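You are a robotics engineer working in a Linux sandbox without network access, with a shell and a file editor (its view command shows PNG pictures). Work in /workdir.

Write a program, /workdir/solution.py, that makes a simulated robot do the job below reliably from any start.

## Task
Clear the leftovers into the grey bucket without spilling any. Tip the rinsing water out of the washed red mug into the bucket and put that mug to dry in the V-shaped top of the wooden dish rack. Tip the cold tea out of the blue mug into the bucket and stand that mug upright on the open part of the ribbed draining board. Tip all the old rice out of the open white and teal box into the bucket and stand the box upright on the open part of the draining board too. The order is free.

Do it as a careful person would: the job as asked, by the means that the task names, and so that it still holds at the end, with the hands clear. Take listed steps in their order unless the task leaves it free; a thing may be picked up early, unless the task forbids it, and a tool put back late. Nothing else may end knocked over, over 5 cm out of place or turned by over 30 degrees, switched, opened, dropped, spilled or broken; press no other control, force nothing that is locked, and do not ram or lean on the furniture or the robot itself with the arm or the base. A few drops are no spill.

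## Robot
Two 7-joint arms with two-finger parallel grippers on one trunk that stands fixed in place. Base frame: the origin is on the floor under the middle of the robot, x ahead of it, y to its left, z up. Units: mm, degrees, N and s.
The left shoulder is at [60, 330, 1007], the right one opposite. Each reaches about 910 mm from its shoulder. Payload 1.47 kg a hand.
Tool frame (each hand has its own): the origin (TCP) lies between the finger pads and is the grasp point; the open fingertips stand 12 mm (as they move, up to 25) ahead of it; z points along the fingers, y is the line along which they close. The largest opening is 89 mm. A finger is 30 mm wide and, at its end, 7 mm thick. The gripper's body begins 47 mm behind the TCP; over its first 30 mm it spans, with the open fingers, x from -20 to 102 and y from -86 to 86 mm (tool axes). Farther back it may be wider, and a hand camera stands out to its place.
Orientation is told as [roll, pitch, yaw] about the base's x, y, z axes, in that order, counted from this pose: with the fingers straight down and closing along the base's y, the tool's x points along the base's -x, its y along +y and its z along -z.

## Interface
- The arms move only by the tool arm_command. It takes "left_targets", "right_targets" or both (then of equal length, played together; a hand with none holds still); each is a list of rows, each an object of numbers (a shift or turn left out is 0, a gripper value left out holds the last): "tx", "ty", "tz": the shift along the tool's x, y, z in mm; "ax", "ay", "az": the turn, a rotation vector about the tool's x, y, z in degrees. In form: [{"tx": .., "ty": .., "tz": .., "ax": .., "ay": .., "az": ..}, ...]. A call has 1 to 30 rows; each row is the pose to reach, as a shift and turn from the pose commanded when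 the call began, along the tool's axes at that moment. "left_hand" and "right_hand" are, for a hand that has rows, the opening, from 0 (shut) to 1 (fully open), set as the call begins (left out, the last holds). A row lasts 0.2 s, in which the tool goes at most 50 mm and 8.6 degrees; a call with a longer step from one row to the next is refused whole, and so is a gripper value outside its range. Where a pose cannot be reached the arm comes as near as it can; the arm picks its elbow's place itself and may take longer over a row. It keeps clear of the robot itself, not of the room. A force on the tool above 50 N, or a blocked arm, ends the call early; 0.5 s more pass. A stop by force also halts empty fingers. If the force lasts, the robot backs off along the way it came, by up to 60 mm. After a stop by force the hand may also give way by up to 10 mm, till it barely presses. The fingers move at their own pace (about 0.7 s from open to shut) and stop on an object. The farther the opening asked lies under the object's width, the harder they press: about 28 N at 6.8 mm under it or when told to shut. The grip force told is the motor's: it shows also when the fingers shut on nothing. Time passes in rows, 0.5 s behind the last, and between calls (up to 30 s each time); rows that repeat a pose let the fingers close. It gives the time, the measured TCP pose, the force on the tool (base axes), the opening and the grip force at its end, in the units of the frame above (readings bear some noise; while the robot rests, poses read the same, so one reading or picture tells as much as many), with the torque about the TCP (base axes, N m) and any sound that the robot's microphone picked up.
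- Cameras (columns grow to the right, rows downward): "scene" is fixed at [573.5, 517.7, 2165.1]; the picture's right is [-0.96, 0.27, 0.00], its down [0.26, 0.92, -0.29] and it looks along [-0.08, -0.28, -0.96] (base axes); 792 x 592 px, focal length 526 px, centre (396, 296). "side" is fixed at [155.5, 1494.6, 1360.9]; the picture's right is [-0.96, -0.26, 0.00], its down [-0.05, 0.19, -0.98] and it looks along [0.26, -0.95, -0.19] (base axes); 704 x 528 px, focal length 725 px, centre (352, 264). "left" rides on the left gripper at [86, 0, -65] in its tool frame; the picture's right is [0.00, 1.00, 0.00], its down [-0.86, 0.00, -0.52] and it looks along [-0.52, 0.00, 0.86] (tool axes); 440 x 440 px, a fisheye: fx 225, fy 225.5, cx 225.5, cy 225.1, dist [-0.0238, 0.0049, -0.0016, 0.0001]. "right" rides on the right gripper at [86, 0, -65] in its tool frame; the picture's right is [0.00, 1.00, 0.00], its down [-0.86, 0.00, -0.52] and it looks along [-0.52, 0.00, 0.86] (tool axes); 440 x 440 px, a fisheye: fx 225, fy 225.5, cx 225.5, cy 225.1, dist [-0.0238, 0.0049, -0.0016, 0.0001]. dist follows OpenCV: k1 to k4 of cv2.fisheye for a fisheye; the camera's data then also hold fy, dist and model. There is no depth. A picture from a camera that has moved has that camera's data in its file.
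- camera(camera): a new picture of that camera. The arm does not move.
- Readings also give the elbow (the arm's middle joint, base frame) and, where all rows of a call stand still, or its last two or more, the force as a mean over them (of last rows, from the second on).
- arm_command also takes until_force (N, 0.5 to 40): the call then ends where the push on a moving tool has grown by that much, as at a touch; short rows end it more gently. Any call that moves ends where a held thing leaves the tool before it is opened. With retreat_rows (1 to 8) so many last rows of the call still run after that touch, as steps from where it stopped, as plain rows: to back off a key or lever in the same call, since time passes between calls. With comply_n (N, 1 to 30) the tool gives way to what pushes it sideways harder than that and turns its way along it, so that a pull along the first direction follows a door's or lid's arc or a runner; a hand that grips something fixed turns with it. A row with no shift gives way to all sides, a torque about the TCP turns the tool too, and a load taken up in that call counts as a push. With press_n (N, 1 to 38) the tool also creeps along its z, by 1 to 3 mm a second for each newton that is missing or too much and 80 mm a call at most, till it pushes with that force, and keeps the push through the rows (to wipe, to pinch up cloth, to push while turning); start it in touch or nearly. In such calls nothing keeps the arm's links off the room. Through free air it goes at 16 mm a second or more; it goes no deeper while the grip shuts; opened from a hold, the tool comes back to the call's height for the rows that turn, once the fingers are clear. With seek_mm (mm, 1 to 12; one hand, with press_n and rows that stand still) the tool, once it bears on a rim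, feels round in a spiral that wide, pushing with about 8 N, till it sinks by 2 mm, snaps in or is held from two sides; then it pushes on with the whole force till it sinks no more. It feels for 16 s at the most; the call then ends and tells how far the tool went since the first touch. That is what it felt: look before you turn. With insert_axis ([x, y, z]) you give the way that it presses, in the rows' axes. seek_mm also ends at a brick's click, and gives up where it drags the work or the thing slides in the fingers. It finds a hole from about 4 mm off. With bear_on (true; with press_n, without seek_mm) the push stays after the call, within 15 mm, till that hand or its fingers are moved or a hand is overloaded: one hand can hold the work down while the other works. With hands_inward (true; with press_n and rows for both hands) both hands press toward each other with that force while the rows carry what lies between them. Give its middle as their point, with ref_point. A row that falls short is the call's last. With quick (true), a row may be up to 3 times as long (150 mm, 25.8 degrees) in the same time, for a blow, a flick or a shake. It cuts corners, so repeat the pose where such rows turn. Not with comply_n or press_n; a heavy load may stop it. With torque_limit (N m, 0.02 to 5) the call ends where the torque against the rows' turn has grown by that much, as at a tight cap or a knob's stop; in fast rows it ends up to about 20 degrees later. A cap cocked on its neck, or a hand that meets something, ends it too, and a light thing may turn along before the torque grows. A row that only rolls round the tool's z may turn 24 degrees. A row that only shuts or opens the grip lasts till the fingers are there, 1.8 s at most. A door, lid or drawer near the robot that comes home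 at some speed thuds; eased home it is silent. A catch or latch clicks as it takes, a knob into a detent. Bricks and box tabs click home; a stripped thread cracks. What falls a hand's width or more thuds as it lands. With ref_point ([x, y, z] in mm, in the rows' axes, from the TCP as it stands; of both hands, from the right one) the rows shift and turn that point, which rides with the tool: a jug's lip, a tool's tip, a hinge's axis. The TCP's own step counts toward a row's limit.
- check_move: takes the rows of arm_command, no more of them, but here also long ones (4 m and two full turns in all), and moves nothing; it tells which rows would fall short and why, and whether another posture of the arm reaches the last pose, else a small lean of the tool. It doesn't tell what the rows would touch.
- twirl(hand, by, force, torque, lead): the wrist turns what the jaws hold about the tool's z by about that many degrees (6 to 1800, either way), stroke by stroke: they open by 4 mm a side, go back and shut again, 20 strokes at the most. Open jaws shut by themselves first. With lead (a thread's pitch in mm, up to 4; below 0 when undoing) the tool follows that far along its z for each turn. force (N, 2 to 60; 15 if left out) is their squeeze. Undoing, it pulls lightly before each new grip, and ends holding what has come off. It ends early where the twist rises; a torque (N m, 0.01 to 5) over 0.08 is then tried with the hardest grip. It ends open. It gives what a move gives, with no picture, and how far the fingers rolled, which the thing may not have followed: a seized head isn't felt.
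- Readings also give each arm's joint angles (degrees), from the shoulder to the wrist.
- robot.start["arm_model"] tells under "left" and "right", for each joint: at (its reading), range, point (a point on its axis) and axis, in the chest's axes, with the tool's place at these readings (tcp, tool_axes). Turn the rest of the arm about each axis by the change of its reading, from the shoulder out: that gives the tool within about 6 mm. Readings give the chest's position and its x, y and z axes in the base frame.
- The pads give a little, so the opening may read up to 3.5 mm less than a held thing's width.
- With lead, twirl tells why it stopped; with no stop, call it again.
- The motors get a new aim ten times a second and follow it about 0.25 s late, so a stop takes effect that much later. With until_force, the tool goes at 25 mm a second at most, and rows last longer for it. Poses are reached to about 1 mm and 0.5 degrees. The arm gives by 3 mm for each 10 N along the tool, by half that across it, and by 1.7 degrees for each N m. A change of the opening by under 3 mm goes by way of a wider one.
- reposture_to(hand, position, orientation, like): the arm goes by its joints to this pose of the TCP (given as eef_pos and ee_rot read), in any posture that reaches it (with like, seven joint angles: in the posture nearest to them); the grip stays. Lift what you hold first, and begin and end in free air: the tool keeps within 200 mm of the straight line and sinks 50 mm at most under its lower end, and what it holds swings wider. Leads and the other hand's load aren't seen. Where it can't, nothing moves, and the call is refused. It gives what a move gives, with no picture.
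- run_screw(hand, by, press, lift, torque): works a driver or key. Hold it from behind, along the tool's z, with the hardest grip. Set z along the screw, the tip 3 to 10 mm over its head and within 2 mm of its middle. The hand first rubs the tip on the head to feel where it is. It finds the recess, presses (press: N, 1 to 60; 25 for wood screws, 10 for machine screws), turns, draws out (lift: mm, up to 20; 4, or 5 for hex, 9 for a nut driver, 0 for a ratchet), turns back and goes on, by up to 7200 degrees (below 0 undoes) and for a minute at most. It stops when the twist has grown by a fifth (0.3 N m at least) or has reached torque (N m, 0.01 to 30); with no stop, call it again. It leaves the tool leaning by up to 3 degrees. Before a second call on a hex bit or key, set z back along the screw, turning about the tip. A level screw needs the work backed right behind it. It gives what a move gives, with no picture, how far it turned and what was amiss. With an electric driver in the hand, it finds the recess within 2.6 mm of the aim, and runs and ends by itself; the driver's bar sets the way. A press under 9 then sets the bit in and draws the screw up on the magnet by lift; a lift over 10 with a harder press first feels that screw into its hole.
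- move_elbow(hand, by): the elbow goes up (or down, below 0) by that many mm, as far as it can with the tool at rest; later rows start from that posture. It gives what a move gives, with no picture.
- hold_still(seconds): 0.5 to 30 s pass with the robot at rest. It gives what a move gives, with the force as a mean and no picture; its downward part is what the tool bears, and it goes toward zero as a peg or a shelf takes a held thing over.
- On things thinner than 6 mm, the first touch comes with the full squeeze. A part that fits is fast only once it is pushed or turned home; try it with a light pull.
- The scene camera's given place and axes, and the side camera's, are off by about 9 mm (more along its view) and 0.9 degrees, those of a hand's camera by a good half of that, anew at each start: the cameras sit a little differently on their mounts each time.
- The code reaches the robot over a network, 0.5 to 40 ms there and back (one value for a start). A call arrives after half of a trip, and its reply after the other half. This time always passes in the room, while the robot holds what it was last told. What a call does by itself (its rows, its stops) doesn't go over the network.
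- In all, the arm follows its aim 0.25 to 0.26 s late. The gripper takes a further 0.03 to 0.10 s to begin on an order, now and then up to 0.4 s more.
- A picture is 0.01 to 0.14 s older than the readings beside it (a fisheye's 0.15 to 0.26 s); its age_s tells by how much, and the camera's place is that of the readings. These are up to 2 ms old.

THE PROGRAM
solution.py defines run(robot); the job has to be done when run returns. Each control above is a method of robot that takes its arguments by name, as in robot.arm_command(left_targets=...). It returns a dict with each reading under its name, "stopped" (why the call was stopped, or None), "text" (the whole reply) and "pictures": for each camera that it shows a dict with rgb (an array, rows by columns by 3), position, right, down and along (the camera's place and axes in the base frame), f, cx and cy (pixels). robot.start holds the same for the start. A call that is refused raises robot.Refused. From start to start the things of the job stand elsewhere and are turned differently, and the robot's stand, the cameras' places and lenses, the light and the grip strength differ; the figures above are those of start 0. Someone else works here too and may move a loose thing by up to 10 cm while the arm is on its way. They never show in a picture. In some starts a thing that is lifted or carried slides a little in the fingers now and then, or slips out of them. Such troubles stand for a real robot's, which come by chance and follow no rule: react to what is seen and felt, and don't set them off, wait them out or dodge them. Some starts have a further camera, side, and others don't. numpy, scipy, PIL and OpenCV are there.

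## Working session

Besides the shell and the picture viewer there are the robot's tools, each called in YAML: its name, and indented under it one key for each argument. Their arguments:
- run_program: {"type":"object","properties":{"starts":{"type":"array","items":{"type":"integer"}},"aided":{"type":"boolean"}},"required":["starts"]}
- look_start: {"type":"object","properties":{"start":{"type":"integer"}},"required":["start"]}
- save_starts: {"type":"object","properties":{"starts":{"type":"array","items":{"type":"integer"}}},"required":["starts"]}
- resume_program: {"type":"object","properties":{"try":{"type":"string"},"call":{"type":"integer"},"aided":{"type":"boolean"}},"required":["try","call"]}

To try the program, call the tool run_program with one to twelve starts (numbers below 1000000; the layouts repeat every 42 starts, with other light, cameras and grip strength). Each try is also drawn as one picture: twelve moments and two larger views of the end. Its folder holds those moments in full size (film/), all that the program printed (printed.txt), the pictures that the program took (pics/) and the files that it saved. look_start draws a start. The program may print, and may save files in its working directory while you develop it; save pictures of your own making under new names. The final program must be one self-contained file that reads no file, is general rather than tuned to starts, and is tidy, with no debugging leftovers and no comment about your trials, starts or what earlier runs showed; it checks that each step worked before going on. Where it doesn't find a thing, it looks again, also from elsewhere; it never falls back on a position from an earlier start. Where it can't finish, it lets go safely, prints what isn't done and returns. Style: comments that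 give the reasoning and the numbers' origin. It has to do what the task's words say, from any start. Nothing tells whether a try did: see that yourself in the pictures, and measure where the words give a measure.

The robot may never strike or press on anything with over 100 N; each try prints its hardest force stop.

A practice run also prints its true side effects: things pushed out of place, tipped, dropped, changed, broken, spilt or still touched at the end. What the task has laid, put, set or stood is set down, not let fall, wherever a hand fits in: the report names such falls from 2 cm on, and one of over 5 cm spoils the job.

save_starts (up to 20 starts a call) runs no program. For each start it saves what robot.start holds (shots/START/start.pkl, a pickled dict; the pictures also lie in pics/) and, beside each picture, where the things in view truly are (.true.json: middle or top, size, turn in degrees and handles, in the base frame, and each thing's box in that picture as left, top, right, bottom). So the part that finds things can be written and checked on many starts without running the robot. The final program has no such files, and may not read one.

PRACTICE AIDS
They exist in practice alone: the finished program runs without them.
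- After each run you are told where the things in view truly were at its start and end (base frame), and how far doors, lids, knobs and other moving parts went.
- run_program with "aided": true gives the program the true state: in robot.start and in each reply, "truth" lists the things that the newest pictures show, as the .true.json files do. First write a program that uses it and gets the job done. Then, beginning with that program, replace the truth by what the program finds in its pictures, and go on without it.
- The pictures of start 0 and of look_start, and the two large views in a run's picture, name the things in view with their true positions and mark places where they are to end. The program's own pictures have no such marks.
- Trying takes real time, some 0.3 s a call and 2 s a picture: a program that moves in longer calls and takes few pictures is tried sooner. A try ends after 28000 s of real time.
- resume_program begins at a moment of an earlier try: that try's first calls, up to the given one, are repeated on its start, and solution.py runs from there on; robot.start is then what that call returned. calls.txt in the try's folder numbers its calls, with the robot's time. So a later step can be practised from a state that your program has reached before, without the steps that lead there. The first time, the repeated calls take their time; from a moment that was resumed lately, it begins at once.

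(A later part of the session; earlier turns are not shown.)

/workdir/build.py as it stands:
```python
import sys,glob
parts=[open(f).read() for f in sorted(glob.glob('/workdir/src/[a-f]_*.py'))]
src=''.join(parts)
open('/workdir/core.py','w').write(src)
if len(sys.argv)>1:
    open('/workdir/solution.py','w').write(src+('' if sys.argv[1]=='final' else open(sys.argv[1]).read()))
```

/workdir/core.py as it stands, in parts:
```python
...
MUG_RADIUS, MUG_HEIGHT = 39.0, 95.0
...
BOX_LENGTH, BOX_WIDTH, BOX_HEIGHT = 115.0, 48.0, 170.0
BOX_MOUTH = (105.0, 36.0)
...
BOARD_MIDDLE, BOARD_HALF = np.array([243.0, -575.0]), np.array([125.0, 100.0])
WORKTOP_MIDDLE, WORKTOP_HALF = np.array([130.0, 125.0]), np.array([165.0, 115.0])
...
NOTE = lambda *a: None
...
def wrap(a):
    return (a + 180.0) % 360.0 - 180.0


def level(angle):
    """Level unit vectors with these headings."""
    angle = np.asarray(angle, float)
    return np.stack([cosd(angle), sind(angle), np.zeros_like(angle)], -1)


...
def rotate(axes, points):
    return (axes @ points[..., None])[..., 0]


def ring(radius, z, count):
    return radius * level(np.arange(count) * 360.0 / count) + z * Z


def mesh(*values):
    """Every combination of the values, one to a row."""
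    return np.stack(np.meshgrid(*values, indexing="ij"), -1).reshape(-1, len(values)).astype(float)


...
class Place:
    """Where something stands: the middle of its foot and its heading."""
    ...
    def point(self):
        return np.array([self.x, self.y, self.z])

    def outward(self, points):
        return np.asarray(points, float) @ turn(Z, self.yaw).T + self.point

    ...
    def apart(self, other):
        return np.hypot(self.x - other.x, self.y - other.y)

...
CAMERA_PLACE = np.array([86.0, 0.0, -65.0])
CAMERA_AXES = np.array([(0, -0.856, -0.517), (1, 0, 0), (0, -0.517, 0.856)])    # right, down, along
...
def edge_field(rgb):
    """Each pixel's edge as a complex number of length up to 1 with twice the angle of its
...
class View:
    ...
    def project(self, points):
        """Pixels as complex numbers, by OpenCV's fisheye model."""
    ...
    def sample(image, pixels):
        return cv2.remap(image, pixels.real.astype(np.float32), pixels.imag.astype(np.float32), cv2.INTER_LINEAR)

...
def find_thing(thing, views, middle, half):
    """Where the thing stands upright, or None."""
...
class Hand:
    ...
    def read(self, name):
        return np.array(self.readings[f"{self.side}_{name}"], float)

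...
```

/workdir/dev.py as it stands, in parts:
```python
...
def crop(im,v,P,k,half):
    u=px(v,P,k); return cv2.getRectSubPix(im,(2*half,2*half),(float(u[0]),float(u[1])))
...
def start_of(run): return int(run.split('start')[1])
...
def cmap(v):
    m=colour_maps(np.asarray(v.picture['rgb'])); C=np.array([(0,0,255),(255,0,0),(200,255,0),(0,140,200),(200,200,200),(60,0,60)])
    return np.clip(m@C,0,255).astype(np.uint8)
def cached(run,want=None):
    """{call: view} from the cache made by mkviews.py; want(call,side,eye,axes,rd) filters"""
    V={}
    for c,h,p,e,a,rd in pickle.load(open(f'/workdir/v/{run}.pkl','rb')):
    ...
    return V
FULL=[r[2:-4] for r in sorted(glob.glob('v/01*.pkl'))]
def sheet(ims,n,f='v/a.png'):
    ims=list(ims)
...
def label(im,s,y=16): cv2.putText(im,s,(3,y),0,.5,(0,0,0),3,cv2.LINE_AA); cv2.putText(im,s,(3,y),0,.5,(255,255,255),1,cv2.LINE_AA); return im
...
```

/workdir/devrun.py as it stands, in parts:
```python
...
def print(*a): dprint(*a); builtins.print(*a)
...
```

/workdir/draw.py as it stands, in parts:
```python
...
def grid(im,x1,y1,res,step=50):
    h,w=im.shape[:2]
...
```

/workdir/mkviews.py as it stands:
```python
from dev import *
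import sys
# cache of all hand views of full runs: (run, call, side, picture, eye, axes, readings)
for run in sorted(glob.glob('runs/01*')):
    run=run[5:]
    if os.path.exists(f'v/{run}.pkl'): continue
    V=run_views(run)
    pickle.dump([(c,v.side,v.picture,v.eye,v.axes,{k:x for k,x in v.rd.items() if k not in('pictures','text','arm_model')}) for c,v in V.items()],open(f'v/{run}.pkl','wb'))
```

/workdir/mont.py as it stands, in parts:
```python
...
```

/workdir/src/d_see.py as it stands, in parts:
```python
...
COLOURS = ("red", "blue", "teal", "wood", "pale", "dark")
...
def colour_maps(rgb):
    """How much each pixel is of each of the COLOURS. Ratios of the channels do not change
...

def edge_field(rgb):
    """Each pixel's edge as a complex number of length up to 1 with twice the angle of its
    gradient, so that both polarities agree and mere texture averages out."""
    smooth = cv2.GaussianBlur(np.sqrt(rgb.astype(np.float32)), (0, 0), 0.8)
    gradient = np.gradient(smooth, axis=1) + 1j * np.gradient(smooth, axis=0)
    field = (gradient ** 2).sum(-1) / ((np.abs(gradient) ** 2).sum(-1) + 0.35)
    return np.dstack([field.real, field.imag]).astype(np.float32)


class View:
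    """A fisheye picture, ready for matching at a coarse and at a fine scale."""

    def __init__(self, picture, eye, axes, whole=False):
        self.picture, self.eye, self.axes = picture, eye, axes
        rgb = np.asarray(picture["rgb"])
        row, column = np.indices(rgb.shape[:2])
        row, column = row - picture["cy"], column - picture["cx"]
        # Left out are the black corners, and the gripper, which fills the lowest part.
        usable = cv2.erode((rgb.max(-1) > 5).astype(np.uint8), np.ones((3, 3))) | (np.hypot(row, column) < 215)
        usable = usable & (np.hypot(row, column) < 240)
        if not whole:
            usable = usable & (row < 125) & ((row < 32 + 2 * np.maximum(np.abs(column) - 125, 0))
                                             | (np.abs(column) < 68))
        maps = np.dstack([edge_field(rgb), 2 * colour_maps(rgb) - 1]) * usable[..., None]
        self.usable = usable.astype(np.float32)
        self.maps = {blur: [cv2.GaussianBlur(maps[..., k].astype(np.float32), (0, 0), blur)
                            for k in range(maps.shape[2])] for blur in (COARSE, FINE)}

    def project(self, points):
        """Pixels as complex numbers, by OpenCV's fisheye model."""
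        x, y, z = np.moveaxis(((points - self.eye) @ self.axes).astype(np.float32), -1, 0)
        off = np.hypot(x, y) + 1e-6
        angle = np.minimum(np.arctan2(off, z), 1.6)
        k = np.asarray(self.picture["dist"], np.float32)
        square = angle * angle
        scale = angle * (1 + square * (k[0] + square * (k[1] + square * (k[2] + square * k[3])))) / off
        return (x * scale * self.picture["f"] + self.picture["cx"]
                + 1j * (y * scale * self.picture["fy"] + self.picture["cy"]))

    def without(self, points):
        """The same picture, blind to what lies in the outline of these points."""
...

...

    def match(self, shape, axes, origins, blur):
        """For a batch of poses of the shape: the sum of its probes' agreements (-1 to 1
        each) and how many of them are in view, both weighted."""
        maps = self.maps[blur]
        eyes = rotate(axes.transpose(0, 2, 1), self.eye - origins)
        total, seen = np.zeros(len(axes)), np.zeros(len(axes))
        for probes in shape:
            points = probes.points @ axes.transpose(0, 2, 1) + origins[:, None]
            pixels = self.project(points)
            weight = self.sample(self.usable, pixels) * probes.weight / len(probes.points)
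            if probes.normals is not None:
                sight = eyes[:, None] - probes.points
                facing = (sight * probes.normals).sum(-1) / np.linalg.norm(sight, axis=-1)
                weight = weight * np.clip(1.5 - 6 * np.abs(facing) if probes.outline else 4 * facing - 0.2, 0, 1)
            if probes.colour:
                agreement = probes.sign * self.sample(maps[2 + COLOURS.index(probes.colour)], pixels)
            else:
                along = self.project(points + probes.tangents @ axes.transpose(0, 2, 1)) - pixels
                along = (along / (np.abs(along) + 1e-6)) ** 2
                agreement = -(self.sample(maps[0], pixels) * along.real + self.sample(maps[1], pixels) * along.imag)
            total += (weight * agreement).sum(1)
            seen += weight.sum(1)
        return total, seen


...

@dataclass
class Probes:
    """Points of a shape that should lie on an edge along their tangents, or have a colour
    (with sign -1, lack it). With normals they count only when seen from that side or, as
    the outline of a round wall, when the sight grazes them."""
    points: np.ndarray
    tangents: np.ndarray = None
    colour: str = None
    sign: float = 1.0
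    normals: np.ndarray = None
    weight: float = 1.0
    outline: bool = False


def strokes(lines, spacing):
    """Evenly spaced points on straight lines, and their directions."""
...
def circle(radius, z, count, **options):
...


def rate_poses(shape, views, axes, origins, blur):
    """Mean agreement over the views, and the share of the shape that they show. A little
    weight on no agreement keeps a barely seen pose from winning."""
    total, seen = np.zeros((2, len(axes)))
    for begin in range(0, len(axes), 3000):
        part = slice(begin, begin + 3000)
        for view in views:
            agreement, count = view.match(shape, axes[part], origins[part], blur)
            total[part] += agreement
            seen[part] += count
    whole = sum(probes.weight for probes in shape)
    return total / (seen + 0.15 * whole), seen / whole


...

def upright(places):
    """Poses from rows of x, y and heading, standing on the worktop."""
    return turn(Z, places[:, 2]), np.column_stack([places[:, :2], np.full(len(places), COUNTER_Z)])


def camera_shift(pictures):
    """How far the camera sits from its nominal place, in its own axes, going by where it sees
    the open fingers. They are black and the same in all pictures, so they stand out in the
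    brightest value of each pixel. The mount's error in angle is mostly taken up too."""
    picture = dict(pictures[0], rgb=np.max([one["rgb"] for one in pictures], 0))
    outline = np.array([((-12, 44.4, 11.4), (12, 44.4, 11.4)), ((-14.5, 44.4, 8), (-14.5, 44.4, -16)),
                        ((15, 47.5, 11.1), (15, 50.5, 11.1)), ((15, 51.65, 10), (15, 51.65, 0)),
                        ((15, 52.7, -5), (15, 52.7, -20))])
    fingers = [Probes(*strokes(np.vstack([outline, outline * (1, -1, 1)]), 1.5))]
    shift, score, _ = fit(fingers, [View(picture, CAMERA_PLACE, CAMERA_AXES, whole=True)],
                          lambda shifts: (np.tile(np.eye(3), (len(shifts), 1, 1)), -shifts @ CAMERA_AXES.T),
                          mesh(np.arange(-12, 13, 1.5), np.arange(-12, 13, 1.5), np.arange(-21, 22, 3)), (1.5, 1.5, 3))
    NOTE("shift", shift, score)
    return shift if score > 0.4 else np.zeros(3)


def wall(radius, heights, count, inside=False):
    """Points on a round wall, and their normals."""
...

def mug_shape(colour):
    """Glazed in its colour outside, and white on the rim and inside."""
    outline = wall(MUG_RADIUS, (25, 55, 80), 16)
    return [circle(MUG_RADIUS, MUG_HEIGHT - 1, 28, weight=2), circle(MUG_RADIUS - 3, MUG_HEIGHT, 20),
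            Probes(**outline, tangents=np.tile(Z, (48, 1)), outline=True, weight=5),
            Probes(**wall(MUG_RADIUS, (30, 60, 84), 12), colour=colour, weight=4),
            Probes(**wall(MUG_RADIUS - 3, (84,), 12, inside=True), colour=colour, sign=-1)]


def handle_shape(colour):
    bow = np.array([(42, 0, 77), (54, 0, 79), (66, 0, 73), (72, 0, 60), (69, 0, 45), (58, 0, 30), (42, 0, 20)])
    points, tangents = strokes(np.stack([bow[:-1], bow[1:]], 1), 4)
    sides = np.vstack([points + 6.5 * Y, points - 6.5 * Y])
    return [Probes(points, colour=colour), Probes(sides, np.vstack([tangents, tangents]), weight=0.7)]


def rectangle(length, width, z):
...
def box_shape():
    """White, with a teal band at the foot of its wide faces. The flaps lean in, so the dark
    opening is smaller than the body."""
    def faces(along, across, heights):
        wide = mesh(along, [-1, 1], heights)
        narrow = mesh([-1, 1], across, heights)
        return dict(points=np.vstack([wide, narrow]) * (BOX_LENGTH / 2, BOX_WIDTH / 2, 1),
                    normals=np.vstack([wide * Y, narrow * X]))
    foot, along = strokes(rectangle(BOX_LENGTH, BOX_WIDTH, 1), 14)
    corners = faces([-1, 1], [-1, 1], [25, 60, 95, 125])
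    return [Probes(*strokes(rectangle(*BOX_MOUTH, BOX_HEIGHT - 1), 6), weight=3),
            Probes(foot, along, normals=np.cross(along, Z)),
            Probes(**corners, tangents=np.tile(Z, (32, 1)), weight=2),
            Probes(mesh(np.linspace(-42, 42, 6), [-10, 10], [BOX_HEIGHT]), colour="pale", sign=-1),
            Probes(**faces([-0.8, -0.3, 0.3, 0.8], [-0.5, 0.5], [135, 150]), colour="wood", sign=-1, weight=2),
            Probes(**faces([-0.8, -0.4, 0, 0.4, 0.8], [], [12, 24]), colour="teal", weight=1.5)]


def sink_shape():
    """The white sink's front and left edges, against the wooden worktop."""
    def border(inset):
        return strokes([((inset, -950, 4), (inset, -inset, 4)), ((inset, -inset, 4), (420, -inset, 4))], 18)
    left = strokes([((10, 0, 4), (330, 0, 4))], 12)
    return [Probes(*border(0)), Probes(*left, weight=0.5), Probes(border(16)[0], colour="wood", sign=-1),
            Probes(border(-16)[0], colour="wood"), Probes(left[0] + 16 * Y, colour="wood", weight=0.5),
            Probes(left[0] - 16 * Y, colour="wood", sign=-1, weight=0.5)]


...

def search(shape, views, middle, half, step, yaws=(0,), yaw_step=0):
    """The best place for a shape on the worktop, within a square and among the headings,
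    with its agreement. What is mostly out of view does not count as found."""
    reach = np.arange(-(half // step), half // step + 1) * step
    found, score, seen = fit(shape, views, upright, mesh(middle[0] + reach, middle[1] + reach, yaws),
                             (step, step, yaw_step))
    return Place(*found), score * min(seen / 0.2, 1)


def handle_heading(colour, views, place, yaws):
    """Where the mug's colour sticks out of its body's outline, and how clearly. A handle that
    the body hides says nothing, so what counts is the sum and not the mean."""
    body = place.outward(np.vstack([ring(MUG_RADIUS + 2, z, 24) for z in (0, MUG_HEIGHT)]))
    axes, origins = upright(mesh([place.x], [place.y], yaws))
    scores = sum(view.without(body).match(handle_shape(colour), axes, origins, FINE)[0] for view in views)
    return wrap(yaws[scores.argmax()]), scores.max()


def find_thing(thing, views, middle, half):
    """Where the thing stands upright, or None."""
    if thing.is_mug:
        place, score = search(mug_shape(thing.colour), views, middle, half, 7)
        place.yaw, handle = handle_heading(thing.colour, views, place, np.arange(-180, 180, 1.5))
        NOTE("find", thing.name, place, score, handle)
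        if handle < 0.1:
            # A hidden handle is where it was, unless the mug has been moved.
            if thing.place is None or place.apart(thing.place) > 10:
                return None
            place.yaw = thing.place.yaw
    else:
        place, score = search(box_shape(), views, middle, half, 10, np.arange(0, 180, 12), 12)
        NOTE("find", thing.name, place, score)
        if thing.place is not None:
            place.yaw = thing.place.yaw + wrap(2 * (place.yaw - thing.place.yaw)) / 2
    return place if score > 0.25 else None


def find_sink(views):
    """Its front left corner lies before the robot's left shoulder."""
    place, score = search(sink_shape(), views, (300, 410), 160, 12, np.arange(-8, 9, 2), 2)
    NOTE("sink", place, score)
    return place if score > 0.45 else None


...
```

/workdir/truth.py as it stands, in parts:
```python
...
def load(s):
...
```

View /workdir/v/a.png

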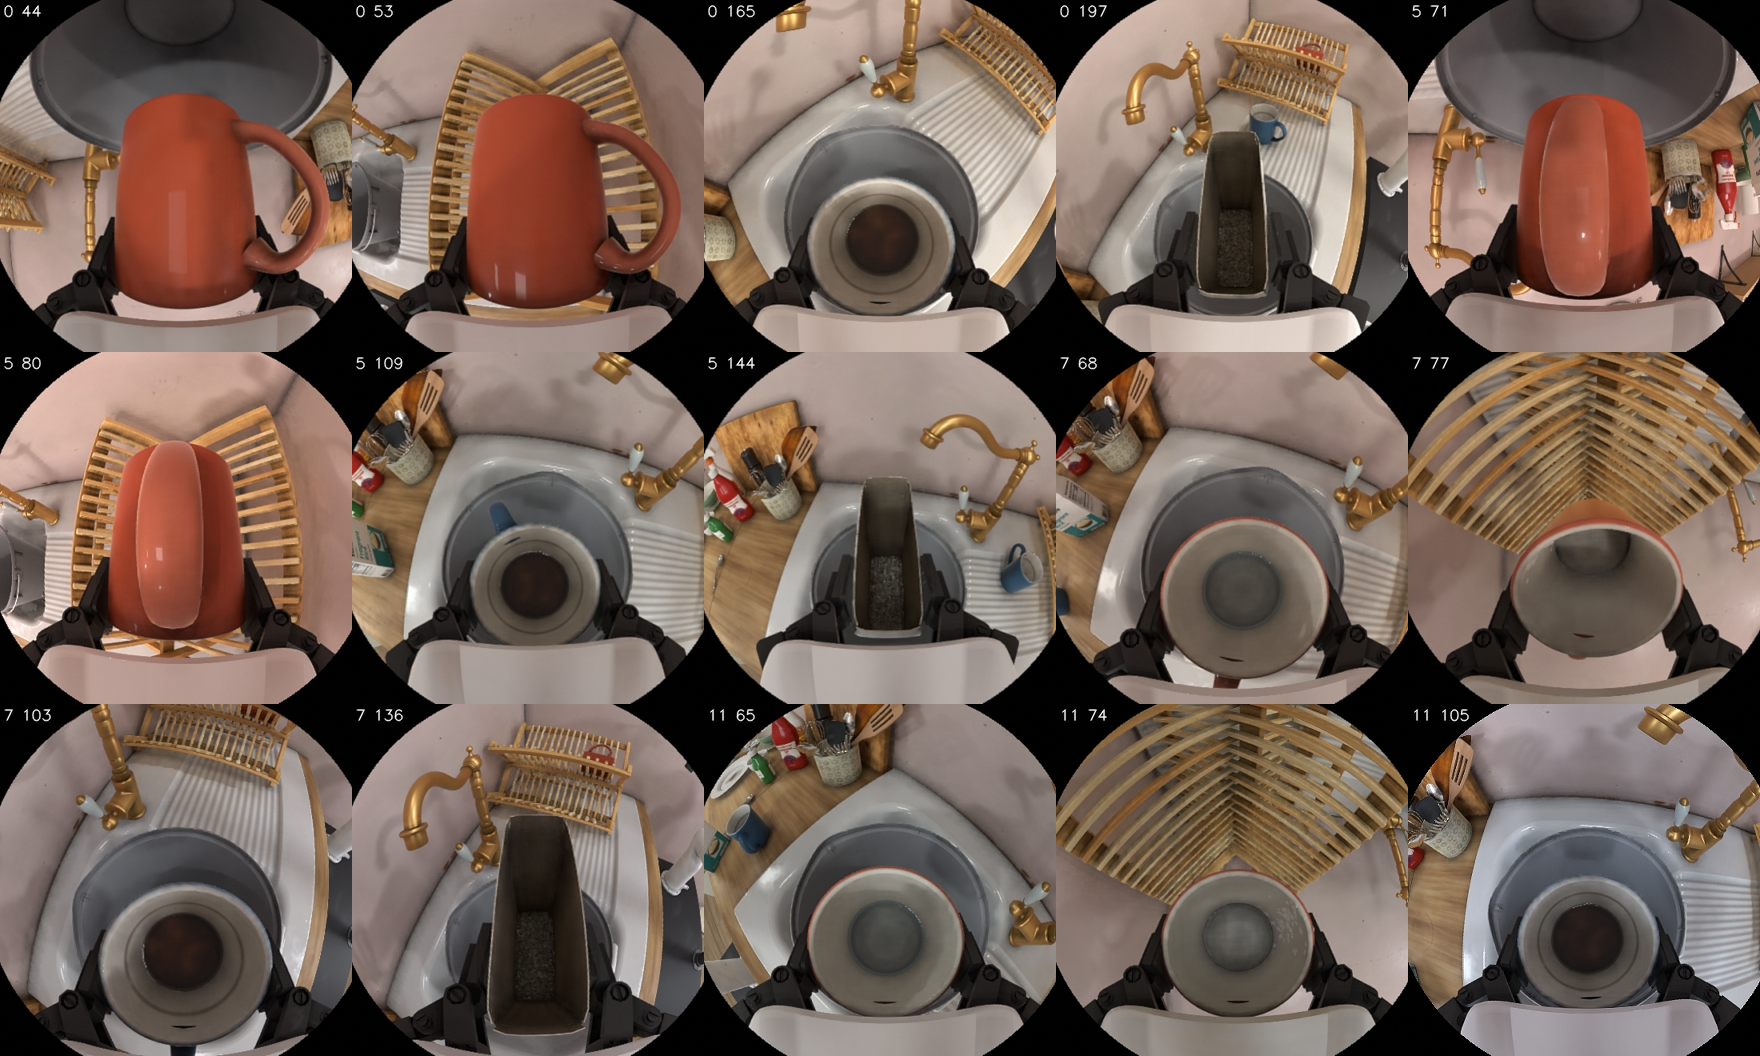

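```bash
cd /workdir; cat > bench.py <<'E'
from dev import *
import sys,time
def cases(runs=None):
    """(view, room, thing with true place or None) for views taken with an open hand"""
    for run in runs or FULL:
        st,room=load(start_of(run)); red,box,blue=room.things; last={t.name:t.place for t in room.things}
        for c,v in cached(run).items():
            T=v.rd.get('truth',[]); P={}
            for x in T:
                if x['name']=='fragrant rice box': P[box.name]=Place(*x['centre'][:2],x['yaw']) if x['tilt']<6 and x['foot_top_z'][0]<915 else None
                if x['name']=='mug' and x['tilt']<6 and x['foot_top_z'][0]<915:
                    p=np.array(x['centre'])-19*level(x['yaw']); p=Place(p[0],p[1],x['yaw'])
                    P[red.name if v.side=='right' and p.y<100 or c<33 and p.y<100 else blue.name]=p
            if v.rd[v.side+'_grip_force']>5: continue
            for t in room.things:
                if t.hand==v.side and P.get(t.name):
                    u=v.project(P[t.name].outward(t.points)); vis=v.sample(v.usable,u[None])[0].mean()
                    if vis>0.85 and np.linalg.norm(P[t.name].point-v.eye)<620: yield v,room,t,P[t.name]
if __name__=='__main__':
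    import core; notes=[]; core.NOTE=lambda *a: notes.append(a)
    rng=np.random.default_rng(0); R=[]; kind=sys.argv[1]; half=int(sys.argv[2]); t0=time.time()
    for v,room,t,p in cases():
        if kind not in t.name: continue
        t.place=None; f=core.find_thing(t,[v],p.point[:2]+rng.uniform(-1,1,2)*half*0.6,half); n=notes[-1]; g=n[2]
        d=v.eye-p.point-Z*t.height; R.append((start_of(v.run),v.call,g.apart(p),abs(wrap((g.yaw-p.yaw)*(1 if t.is_mug else 2)))/(1 if t.is_mug else 2),n[3],n[4] if t.is_mug else 0,np.degrees(np.arctan2(np.hypot(*d[:2]),d[2])),np.linalg.norm(d),f is not None))
    R=np.array(R); np.set_printoptions(precision=2); bad=(R[:,2]>8)|(R[:,3]>12)|(R[:,8]==0)
    print(kind,len(R),'bad',bad.sum(),'false',(bad&(R[:,8]>0)).sum(),'err',np.percentile(R[~bad,2:4],[50,95],axis=0).T.ravel(),'score',np.percentile(R[~bad,4],[0,5,50]),f'{(time.time()-t0)/len(R):.1f}s')
    for r in R[bad][:int(sys.argv[3])]: print('  s%d c%d err %.0f yaw %.0f score %.2f handle %.2f sight %.0f dist %.0f found %d'%tuple(r))
E
(python3 bench.py mug 130 14 > o1.txt &  python3 bench.py box 130 14 > o2.txt; wait); cat o1.txt o2.txt
```

```text
mug 175 bad 41 false 3 err [2.15 5.49 1.   2.5 ] score [0.25 0.27 0.38] 0.4s
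  s1 c5 err 1 yaw 2 score 0.20 handle 0.79 sight 23 dist 441 found 0
  s1 c16 err 4 yaw 0 score 0.23 handle 0.98 sight 12 dist 405 found 0
  s1 c27 err 2 yaw 16 score 0.12 handle 0.00 sight 28 dist 454 found 0
  s2 c20 err 5 yaw 6 score 0.45 handle 0.00 sight 41 dist 391 found 0
  s2 c51 err 81 yaw 126 score 0.11 handle -0.45 sight 1 dist 330 found 0
  s2 c125 err 1 yaw 1 score 0.37 handle 0.06 sight 39 dist 262 found 0
  s2 c157 err 148 yaw 1 score 0.13 handle -0.38 sight 45 dist 394 found 0
  s3 c6 err 7 yaw 0 score 0.16 handle 0.44 sight 32 dist 465 found 0
  s3 c28 err 143 yaw 107 score 0.14 handle -0.47 sight 3 dist 388 found 0
  s3 c31 err 5 yaw 2 score 0.16 handle 0.95 sight 38 dist 385 found 0
  s3 c53 err 78 yaw 102 score 0.13 handle -0.34 sight 1 dist 262 found 0
  s0 c37 err 8 yaw 10 score 0.41 handle 0.49 sight 82 dist 185 found 1
  s10 c13 err 10 yaw 10 score 0.24 handle 0.79 sight 13 dist 343 found 0
  s10 c50 err 78 yaw 105 score 0.11 handle -0.52 sight 1 dist 332 found 0
box 83 bad 19 false 19 err [2.93 5.74 0.58 1.6 ] score [0.38 0.41 0.51] 1.2s
  s1 c5 err 147 yaw 42 score 0.37 handle 0.00 sight 31 dist 383 found 1
  s2 c6 err 230 yaw 42 score 0.34 handle 0.00 sight 38 dist 418 found 1
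  s2 c28 err 73 yaw 82 score 0.36 handle 0.00 sight 12 dist 329 found 1
  s2 c100 err 117 yaw 79 score 0.38 handle 0.00 sight 67 dist 213 found 1
  s0 c29 err 159 yaw 59 score 0.30 handle 0.00 sight 39 dist 410 found 1
  s11 c30 err 87 yaw 58 score 0.26 handle 0.00 sight 28 dist 266 found 1
  s11 c136 err 156 yaw 17 score 0.32 handle 0.00 sight 46 dist 297 found 1
  s12 c124 err 42 yaw 12 score 0.34 handle 0.00 sight 99 dist 223 found 1
  s12 c139 err 183 yaw 84 score 0.38 handle 0.00 sight 107 dist 225 found 1
  s12 c187 err 47 yaw 9 score 0.34 handle 0.00 sight 99 dist 224 found 1
  s4 c6 err 78 yaw 88 score 0.30 handle 0.00 sight 25 dist 353 found 1
  s4 c92 err 84 yaw 83 score 0.33 handle 0.00 sight 26 dist 203 found 1
  s4 c97 err 72 yaw 76 score 0.38 handle 0.00 sight 70 dist 219 found 1
  s7 c5 err 232 yaw 51 score 0.36 handle 0.00 sight 39 dist 394 found 1
```

```bash
cd /workdir; cat > look.py <<'E'
from bench import *
def gallery(keys,kind,half=90,extra=None):
    ims=[];cm=[]
    runs=sorted({r for r in FULL if start_of(r) in {k[0] for k in keys}})
    for v,room,t,p in cases(runs):
        if (start_of(v.run),v.call) in keys and kind in t.name:
            C=p.point+Z*t.height/2; k=np.linalg.norm(C-v.eye)/(150 if t.is_mug else 260)
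            a=label(crop(big(v,k),v,C,k,half),f'{start_of(v.run)} {v.call}'); b=crop(cv2.resize(cmap(v),None,fx=k,fy=k),v,C,k,half)
            e=edge_field(np.asarray(v.picture['rgb'])); e=cv2.cvtColor(np.dstack([np.degrees(np.arctan2(e[...,1],e[...,0]))%360,np.ones((440,440)),np.hypot(e[...,0],e[...,1])]).astype(np.float32),cv2.COLOR_HSV2BGR)
            ims.append(np.vstack([a,b,crop(cv2.resize((e*255).astype(np.uint8),None,fx=k,fy=k),v,C,k,half)]))
    return ims
E
python3 - <<'E'
from look import *
sheet(gallery([(1,5),(1,27),(2,51),(2,125),(2,157),(3,28),(3,31),(3,53),(10,13)],'mug')+gallery([(1,5),(2,28),(2,100),(11,30),(12,124),(12,139),(4,92),(4,97),(7,5)],'box'),9)
E
```

```text
(no output)
```

View /workdir/v/a.png

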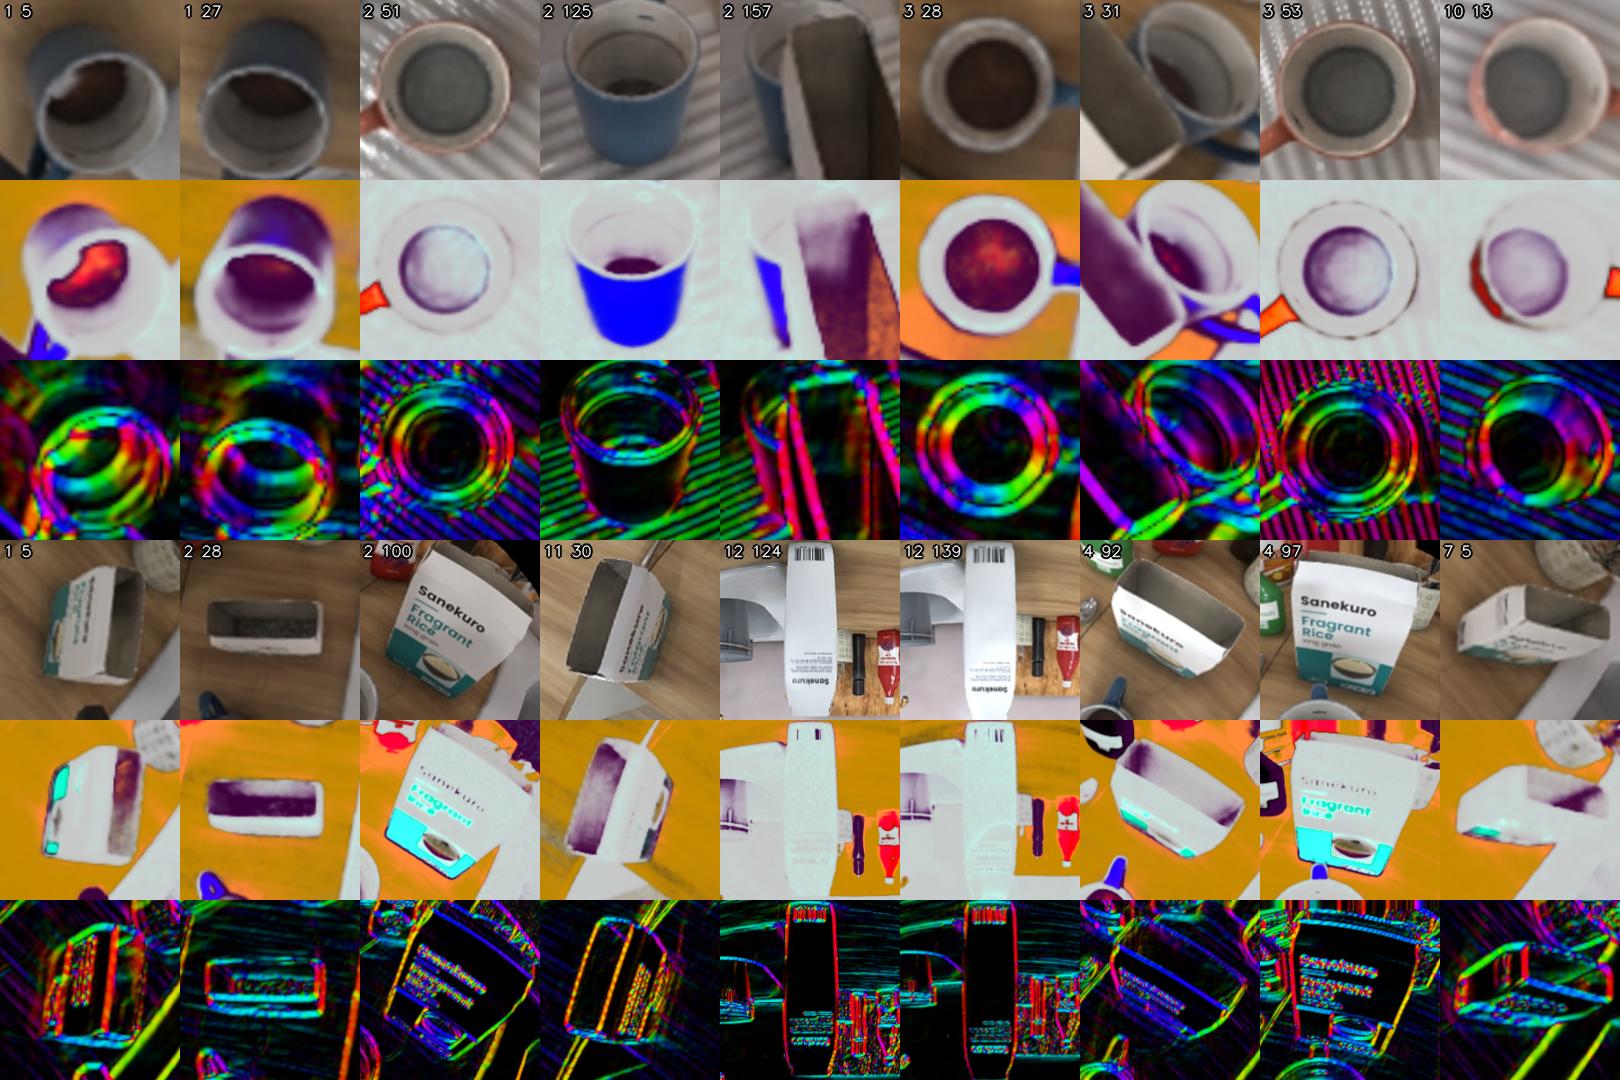

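```bash
cd /workdir; cp -r src src_v1; python3 - <<'E'
s=open('src/d_see.py').read()
a=s.index('def edge_field'); b=s.index('@dataclass\nclass Probes')
s=s[:a]+'''def edge_field(rgb):
    """Each pixel's edge as a complex number of length up to 1 with twice the angle of its
    gradient, so that both polarities agree and mere texture averages out."""
    smooth = cv2.GaussianBlur(np.sqrt(rgb.astype(np.float32)), (0, 0), 0.8)
    gradient = np.gradient(smooth, axis=1) + 1j * np.gradient(smooth, axis=0)
    return (gradient ** 2).sum(-1) / ((np.abs(gradient) ** 2).sum(-1) + 0.35)


class View:
    """A fisheye picture and the camera's pose, ready for matching."""
    DIRECTIONS = 16

    def __init__(self, picture, eye, axes, whole=False):
        self.picture, self.eye, self.axes = picture, eye, axes
        rgb = np.asarray(picture["rgb"])
        row, column = np.indices(rgb.shape[:2])
        row, column = row - picture["cy"], column - picture["cx"]
        # Left out are the black corners, and the gripper, which fills the lowest part.
        usable = cv2.erode((rgb.max(-1) > 5).astype(np.uint8), np.ones((3, 3))) | (np.hypot(row, column) < 215)
        usable = usable & (np.hypot(row, column) < 240)
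        if not whole:
            usable = usable & (row < 125) & ((row < 32 + 2 * np.maximum(np.abs(column) - 125, 0))
                                             | (np.abs(column) < 68))
        self.usable = usable.astype(np.float32)
        self.field = edge_field(rgb) * self.usable
        self.colours = dict(zip(COLOURS, cv2.split(colour_maps(rgb))))
        self.spread = {}

    def edges(self, radius):
        """For each direction, stacked one under the other: how strong an edge runs that way
        within so many pixels."""
        if radius not in self.spread:
            disc = cv2.getStructuringElement(cv2.MORPH_ELLIPSE, (2 * radius + 1,) * 2)
            layers = [(-self.field * np.exp(-2j * np.pi * k / self.DIRECTIONS)).real.astype(np.float32)
                      for k in range(self.DIRECTIONS)]
            self.spread[radius] = np.vstack([cv2.blur(cv2.dilate(cv2.GaussianBlur(layer, (0, 0), 0.8), disc),
                                                      (radius | 1,) * 2) for layer in layers])
        return self.spread[radius]

'''+s[s.index('    def project(self'):s.index('    def match(self')]+'''    def match(self, shape, axes, origins, slack):
        """For a batch of poses of the shape: the sum of its probes' agreements and how many of
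        them are in view, both weighted. Edges may be off by slack mm."""
        distance = np.linalg.norm(self.eye - origins - axes @ shape[0].points.mean(0), axis=1)
        radius = min((0, 1, 2, 3, 5, 8), key=lambda r: abs(r - slack * self.picture["f"] / np.median(distance)))
        eyes = rotate(axes.transpose(0, 2, 1), self.eye - origins)
        total, seen = np.zeros(len(axes)), np.zeros(len(axes))
        for probes in shape:
            points = probes.points @ axes.transpose(0, 2, 1) + origins[:, None]
            pixels = self.project(points)
            weight = self.sample(self.usable, pixels) * probes.weight / len(probes.points)
            if probes.normals is not None:
                sight = eyes[:, None] - probes.points
                facing = (sight * probes.normals).sum(-1) / np.linalg.norm(sight, axis=-1)
                weight = weight * np.clip(1.5 - 6 * np.abs(facing) if probes.outline else 4 * facing - 0.2, 0, 1)
            if probes.colour:
                agreement = probes.sign * self.sample(self.colours[probes.colour], pixels)
            else:
                along = self.project(points + probes.tangents @ axes.transpose(0, 2, 1)) - pixels
                layer = np.round(np.angle(along) / np.pi * self.DIRECTIONS) % self.DIRECTIONS
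                agreement = self.sample(self.edges(radius), pixels + 1j * layer * len(self.usable))
            total += (weight * agreement).sum(1)
            seen += weight.sum(1) * (probes.sign > 0)
        return total, seen


'''+s[b:]
s=s.replace('''along their tangents, or have a colour
    (with sign -1, lack it).''','''along their tangents, or have a colour
    (with sign -1 it counts against them).''')
a=s.index('def rate_poses'); b=s.index('def upright')
s=s[:a]+'''def rate_poses(shape, views, axes, origins, slack):
    """Mean agreement over the views. A little weight on no agreement keeps a barely seen
    pose from winning."""
    total, seen = np.zeros((2, len(axes)))
    for begin in range(0, len(axes), 3000):
        part = slice(begin, begin + 3000)
        for view in views:
            agreement, count = view.match(shape, axes[part], origins[part], slack)
            total[part] += agreement
            seen[part] += count
    return total / (seen + 0.2 * sum(probes.weight for probes in shape if probes.sign > 0))


def fit(shape, views, pose_of, grid, steps, count=8):
    """The parameters that match best, with their agreement, best first. The grid is searched
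    with slack for its first step, then its highest peaks are climbed in ever smaller steps."""
    steps = np.array(steps, float)
    scores = rate_poses(shape, views, *pose_of(grid), 0.5 * steps[0])
    peaks = []
    for _ in range(count):
        peaks.append(grid[scores.argmax()])
        scores[(np.abs(grid - peaks[-1]) <= 1.5 * steps).all(1)] = -np.inf
    peaks, each = np.array(peaks), np.arange(count)
    around = mesh(*[[0, -1, 1] if step else [0] for step in steps]) * steps
    for scale, slack in ((0.5, 0.3), (0.25, 0.15), (0.12, 0), (0.05, 0)):
        for _ in range(8):
            trials = peaks[:, None] + scale * around
            scores = rate_poses(shape, views, *pose_of(np.vstack(trials)), slack * steps[0]).reshape(count, -1)
            pick = scores.argmax(1)
            peaks, scores = trials[each, pick], scores[each, pick]
            if not pick.any():
                break
    order = np.argsort(-scores)
    return peaks[order], scores[order]


'''+s[b:]
s=s.replace('''    shift, score, _ = fit(fingers, [View(picture, CAMERA_PLACE, CAMERA_AXES, whole=True)],
                          lambda shifts: (np.tile(np.eye(3), (len(shifts), 1, 1)), -shifts @ CAMERA_AXES.T),
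                          mesh(np.arange(-12, 13, 1.5), np.arange(-12, 13, 1.5), np.arange(-21, 22, 3)), (1.5, 1.5, 3))
    NOTE("shift", shift, score)
    return shift if score > 0.4 else np.zeros(3)''','''    shifts, scores = fit(fingers, [View(picture, CAMERA_PLACE, CAMERA_AXES, whole=True)],
                         lambda shifts: (np.tile(np.eye(3), (len(shifts), 1, 1)), -shifts @ CAMERA_AXES.T),
                         mesh(np.arange(-12, 13, 1.5), np.arange(-12, 13, 1.5), np.arange(-21, 22, 3)), (1.5, 1.5, 3))
    NOTE("shift", shifts[0], scores[0])
    return shifts[0] if scores[0] > 0.4 else np.zeros(3)''')
a=s.index('def mug_shape'); b=s.index('def handle_shape')
s=s[:a]+'''def mug_shape(colour):
    """Glazed in its colour outside, and white on the rim and inside."""
    return [circle(MUG_RADIUS - 0.5, MUG_HEIGHT - 1, 28, weight=2), circle(MUG_RADIUS - 3, MUG_HEIGHT, 20),
            Probes(**wall(MUG_RADIUS, (25, 55, 80), 16), tangents=np.tile(Z, (48, 1)), outline=True, weight=3),
            Probes(**wall(MUG_RADIUS, (30, 60, 84), 12), colour=colour, weight=3),
            Probes(**wall(MUG_RADIUS - 3, (84,), 12, inside=True), colour=colour, sign=-1),
            Probes(**wall(MUG_RADIUS - 3, (84,), 12, inside=True), colour="wood", sign=-1)]


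'''+s[b:]
a=s.index('    foot, along = strokes(rectangle(BOX_LENGTH'); b=s.index('def sink_shape')
s=s[:a]+'''    foot, along = strokes(rectangle(BOX_LENGTH, BOX_WIDTH, 1), 14)
    return [Probes(*strokes(rectangle(*BOX_MOUTH, BOX_HEIGHT - 1), 8), weight=3),
            Probes(foot, along, normals=np.cross(along, Z)),
            Probes(**faces([-1, 1], [-1, 1], [25, 60, 95, 125]), tangents=np.tile(Z, (32, 1)), weight=3),
            Probes(**faces([-0.8, 0, 0.8], [-0.5, 0.5], [90, 140]), colour="wood", sign=-1, weight=3),
            Probes(**faces([-0.8, 0.8], [], [10, 30, 50]), colour="teal", weight=1.5)]


'''+s[b:]
a=s.index('def search'); b=s.index('def find_sink')
s=s[:a]+'''def search(shape, views, middle, half, step, yaws=(0,), yaw_step=0):
    """The best places for a shape on the worktop, within a square and among the headings,
    with their agreements."""
    reach = np.arange(-(half // step), half // step + 1) * step
    found, scores = fit(shape, views, upright, mesh(middle[0] + reach, middle[1] + reach, yaws), (step, step, yaw_step))
    return [Place(*one) for one in found], scores


def handle_heading(colour, views, place):
    """Where the mug's colour sticks out of its body's outline, and how clearly. A handle that
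    the body hides says nothing, so what counts is the sum and not the mean."""
    body = place.outward(np.vstack([ring(MUG_RADIUS + 2, z, 24) for z in (0, MUG_HEIGHT)]))
    yaws = np.arange(-180, 180, 1.5)
    axes, origins = upright(mesh([place.x], [place.y], yaws))
    scores = sum(view.without(body).match(handle_shape(colour), axes, origins, 0)[0] for view in views)
    return yaws[scores.argmax()], scores.max()


def find_thing(thing, views, middle, half):
    """Where the thing stands upright, or None."""
    if thing.is_mug:
        places, scores = search(mug_shape(thing.colour), views, middle, half, 7)
        yaws, handles = np.transpose([handle_heading(thing.colour, views, place) for place in places])
        pick = (scores + 0.1 * np.minimum(handles, 1)).argmax()
        place, score = Place(places[pick].x, places[pick].y, yaws[pick]), scores[pick]
        NOTE("find", thing.name, place, score, handles[pick])
        if handles[pick] < 0.2:
            # A hidden handle is where it was, unless the mug has been moved.
            if thing.place is None or place.apart(thing.place) > 10:
                return None
            place.yaw = thing.place.yaw
    else:
        (place, *_), (score, *_) = search(box_shape(), views, middle, half, 10, np.arange(0, 180, 10), 10)
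        NOTE("find", thing.name, place, score)
        if thing.place is not None:
            place.yaw = thing.place.yaw + wrap(2 * (place.yaw - thing.place.yaw)) / 2
    return place if score > 0.25 else None


'''+s[b:]
s=s.replace("    place, score = search(","    (place, *_), (score, *_) = search(")
open('src/d_see.py','w').write(s)
E
python3 build.py
cat > bench.py <<'E'
from dev import *
import sys,time
def cases(runs=None,absent=False):
    """(view, room, thing with true place or None) for views taken with an open hand"""
    for run in runs or FULL:
        st,room=load(start_of(run)); red,box,blue=room.things
        for c,v in cached(run).items():
            T=v.rd.get('truth',[]); P={}
            for x in T:
                if x['name']=='fragrant rice box': P[box.name]=Place(*x['centre'][:2],x['yaw']) if x['tilt']<6 and x['foot_top_z'][0]<915 else None
                if x['name']=='mug' and x['tilt']<6 and x['foot_top_z'][0]<915:
                    p=np.array(x['centre'])-19*level(x['yaw']); p=Place(p[0],p[1],x['yaw'])
                    P[red.name if v.side=='right' and p.y<100 or c<33 and p.y<100 else blue.name]=p
            if v.rd[v.side+'_grip_force']>5: continue
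            for t in room.things:
                if t.hand==v.side and absent:
                    for m in ([BOARD_MIDDLE] if t.to_rack else [BOARD_MIDDLE,WORKTOP_MIDDLE]):
                        p=room.sink.outward([*m,0]); p=Place(*p[:2]); u=v.project(p.outward(t.points))
                        if (not P.get(t.name) or P[t.name].apart(p)>300) and v.sample(v.usable,u[None])[0].mean()>0.85: yield v,room,t,p
                elif t.hand==v.side and P.get(t.name):
                    u=v.project(P[t.name].outward(t.points)); vis=v.sample(v.usable,u[None])[0].mean()
                    if vis>0.85 and np.linalg.norm(P[t.name].point-v.eye)<620: yield v,room,t,P[t.name]
if __name__=='__main__':
    import core; notes=[]; core.NOTE=lambda *a: notes.append(a)
    rng=np.random.default_rng(0); R=[]; kind=sys.argv[1]; half=int(sys.argv[2]); t0=time.time()
    for v,room,t,p in cases():
        if kind not in t.name: continue
        t.place=None; f=core.find_thing(t,[v],p.point[:2]+rng.uniform(-1,1,2)*half*0.6,half); n=notes[-1]; g=n[2]; v.spread.clear()
        d=v.eye-p.point-Z*t.height; R.append((start_of(v.run),v.call,g.apart(p),abs(wrap((g.yaw-p.yaw)*(1 if t.is_mug else 2)))/(1 if t.is_mug else 2),n[3],n[4] if t.is_mug else 0,np.degrees(np.arctan2(np.hypot(*d[:2]),d[2])),np.linalg.norm(d),f is not None))
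    R=np.array(R); np.set_printoptions(precision=2); bad=(R[:,2]>9)|(R[:,3]>12)|(R[:,8]==0)
    print(kind,len(R),'bad',bad.sum(),'false',(bad&(R[:,8]>0)).sum(),'err',np.percentile(R[~bad,2:4],[50,95],axis=0).T.ravel(),'score',np.percentile(R[~bad,4],[0,5,25,50]),f'{(time.time()-t0)/len(R):.1f}s')
    for r in R[bad][:int(sys.argv[3])]: print('  s%d c%d err %.0f yaw %.0f score %.2f handle %.2f sight %.0f dist %.0f found %d'%tuple(r))
    R=[]
    for v,room,t,p in cases(absent=True):
        if kind not in t.name: continue
        t.place=None; core.find_thing(t,[v],p.point,160); n=notes[-1]; R.append((start_of(v.run),v.call,n[3],n[4] if t.is_mug else 0)); v.spread.clear()
    R=np.array(R); print('absent',len(R),np.percentile(R[:,2],[50,90,100]),[tuple(r.round(2).tolist()) for r in R[np.argsort(-R[:,2]-.1*R[:,3])[:6]]])
E
(python3 bench.py mug 130 16 > o1.txt &  python3 bench.py box 130 14 > o2.txt; wait); cat o1.txt o2.txt
```

```text
mug 175 bad 38 false 2 err [2.44 6.2  1.   3.  ] score [0.25 0.28 0.33 0.36] 0.6s
  s1 c16 err 4 yaw 1 score 0.24 handle 1.09 sight 12 dist 405 found 0
  s1 c27 err 4 yaw 110 score 0.26 handle 0.04 sight 28 dist 454 found 0
  s2 c20 err 5 yaw 128 score 0.43 handle 0.16 sight 41 dist 391 found 0
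  s2 c51 err 79 yaw 56 score 0.09 handle 0.29 sight 1 dist 330 found 0
  s2 c125 err 1 yaw 70 score 0.36 handle 0.13 sight 39 dist 262 found 0
  s2 c157 err 148 yaw 109 score 0.19 handle 0.11 sight 45 dist 394 found 0
  s3 c28 err 3 yaw 1 score 0.12 handle 1.06 sight 3 dist 388 found 0
  s3 c53 err 1 yaw 0 score 0.11 handle 1.11 sight 1 dist 262 found 0
  s0 c37 err 9 yaw 12 score 0.34 handle 0.70 sight 82 dist 185 found 1
  s10 c36 err 2 yaw 0 score 0.38 handle 0.14 sight 32 dist 155 found 0
  s10 c50 err 138 yaw 99 score 0.10 handle 0.23 sight 1 dist 332 found 0
  s11 c5 err 3 yaw 17 score 0.41 handle 0.05 sight 17 dist 423 found 0
  s11 c158 err 10 yaw 2 score 0.46 handle 0.71 sight 57 dist 516 found 1
  s12 c19 err 2 yaw 92 score 0.44 handle 0.13 sight 37 dist 375 found 0
  s4 c6 err 128 yaw 168 score 0.07 handle 0.94 sight 1 dist 395 found 0
  s4 c37 err 1 yaw 1 score 0.40 handle 0.17 sight 33 dist 163 found 0
absent 70 [0.15 0.28 0.32] [(12.0, 24.0, 0.32, 0.31), (11.0, 24.0, 0.31, 0.26), (8.0, 25.0, 0.3, 0.23), (1.0, 24.0, 0.31, 0.07), (9.0, 25.0, 0.29, 0.15), (4.0, 25.0, 0.28, 0.15)]
box 83 bad 3 false 0 err [3.29 5.88 0.55 1.7 ] score [0.35 0.38 0.44 0.47] 1.4s
  s12 c124 err 42 yaw 11 score 0.15 handle 0.00 sight 99 dist 223 found 0
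  s12 c139 err 18 yaw 11 score 0.22 handle 0.00 sight 107 dist 225 found 0
  s12 c187 err 171 yaw 32 score 0.14 handle 0.00 sight 99 dist 224 found 0
absent 36 [0.26 0.28 0.31] [(7.0, 121.0, 0.31, 0.0), (12.0, 116.0, 0.3, 0.0), (10.0, 123.0, 0.3, 0.0), (12.0, 24.0, 0.28, 0.0), (6.0, 127.0, 0.28, 0.0), (6.0, 24.0, 0.28, 0.0)]
```

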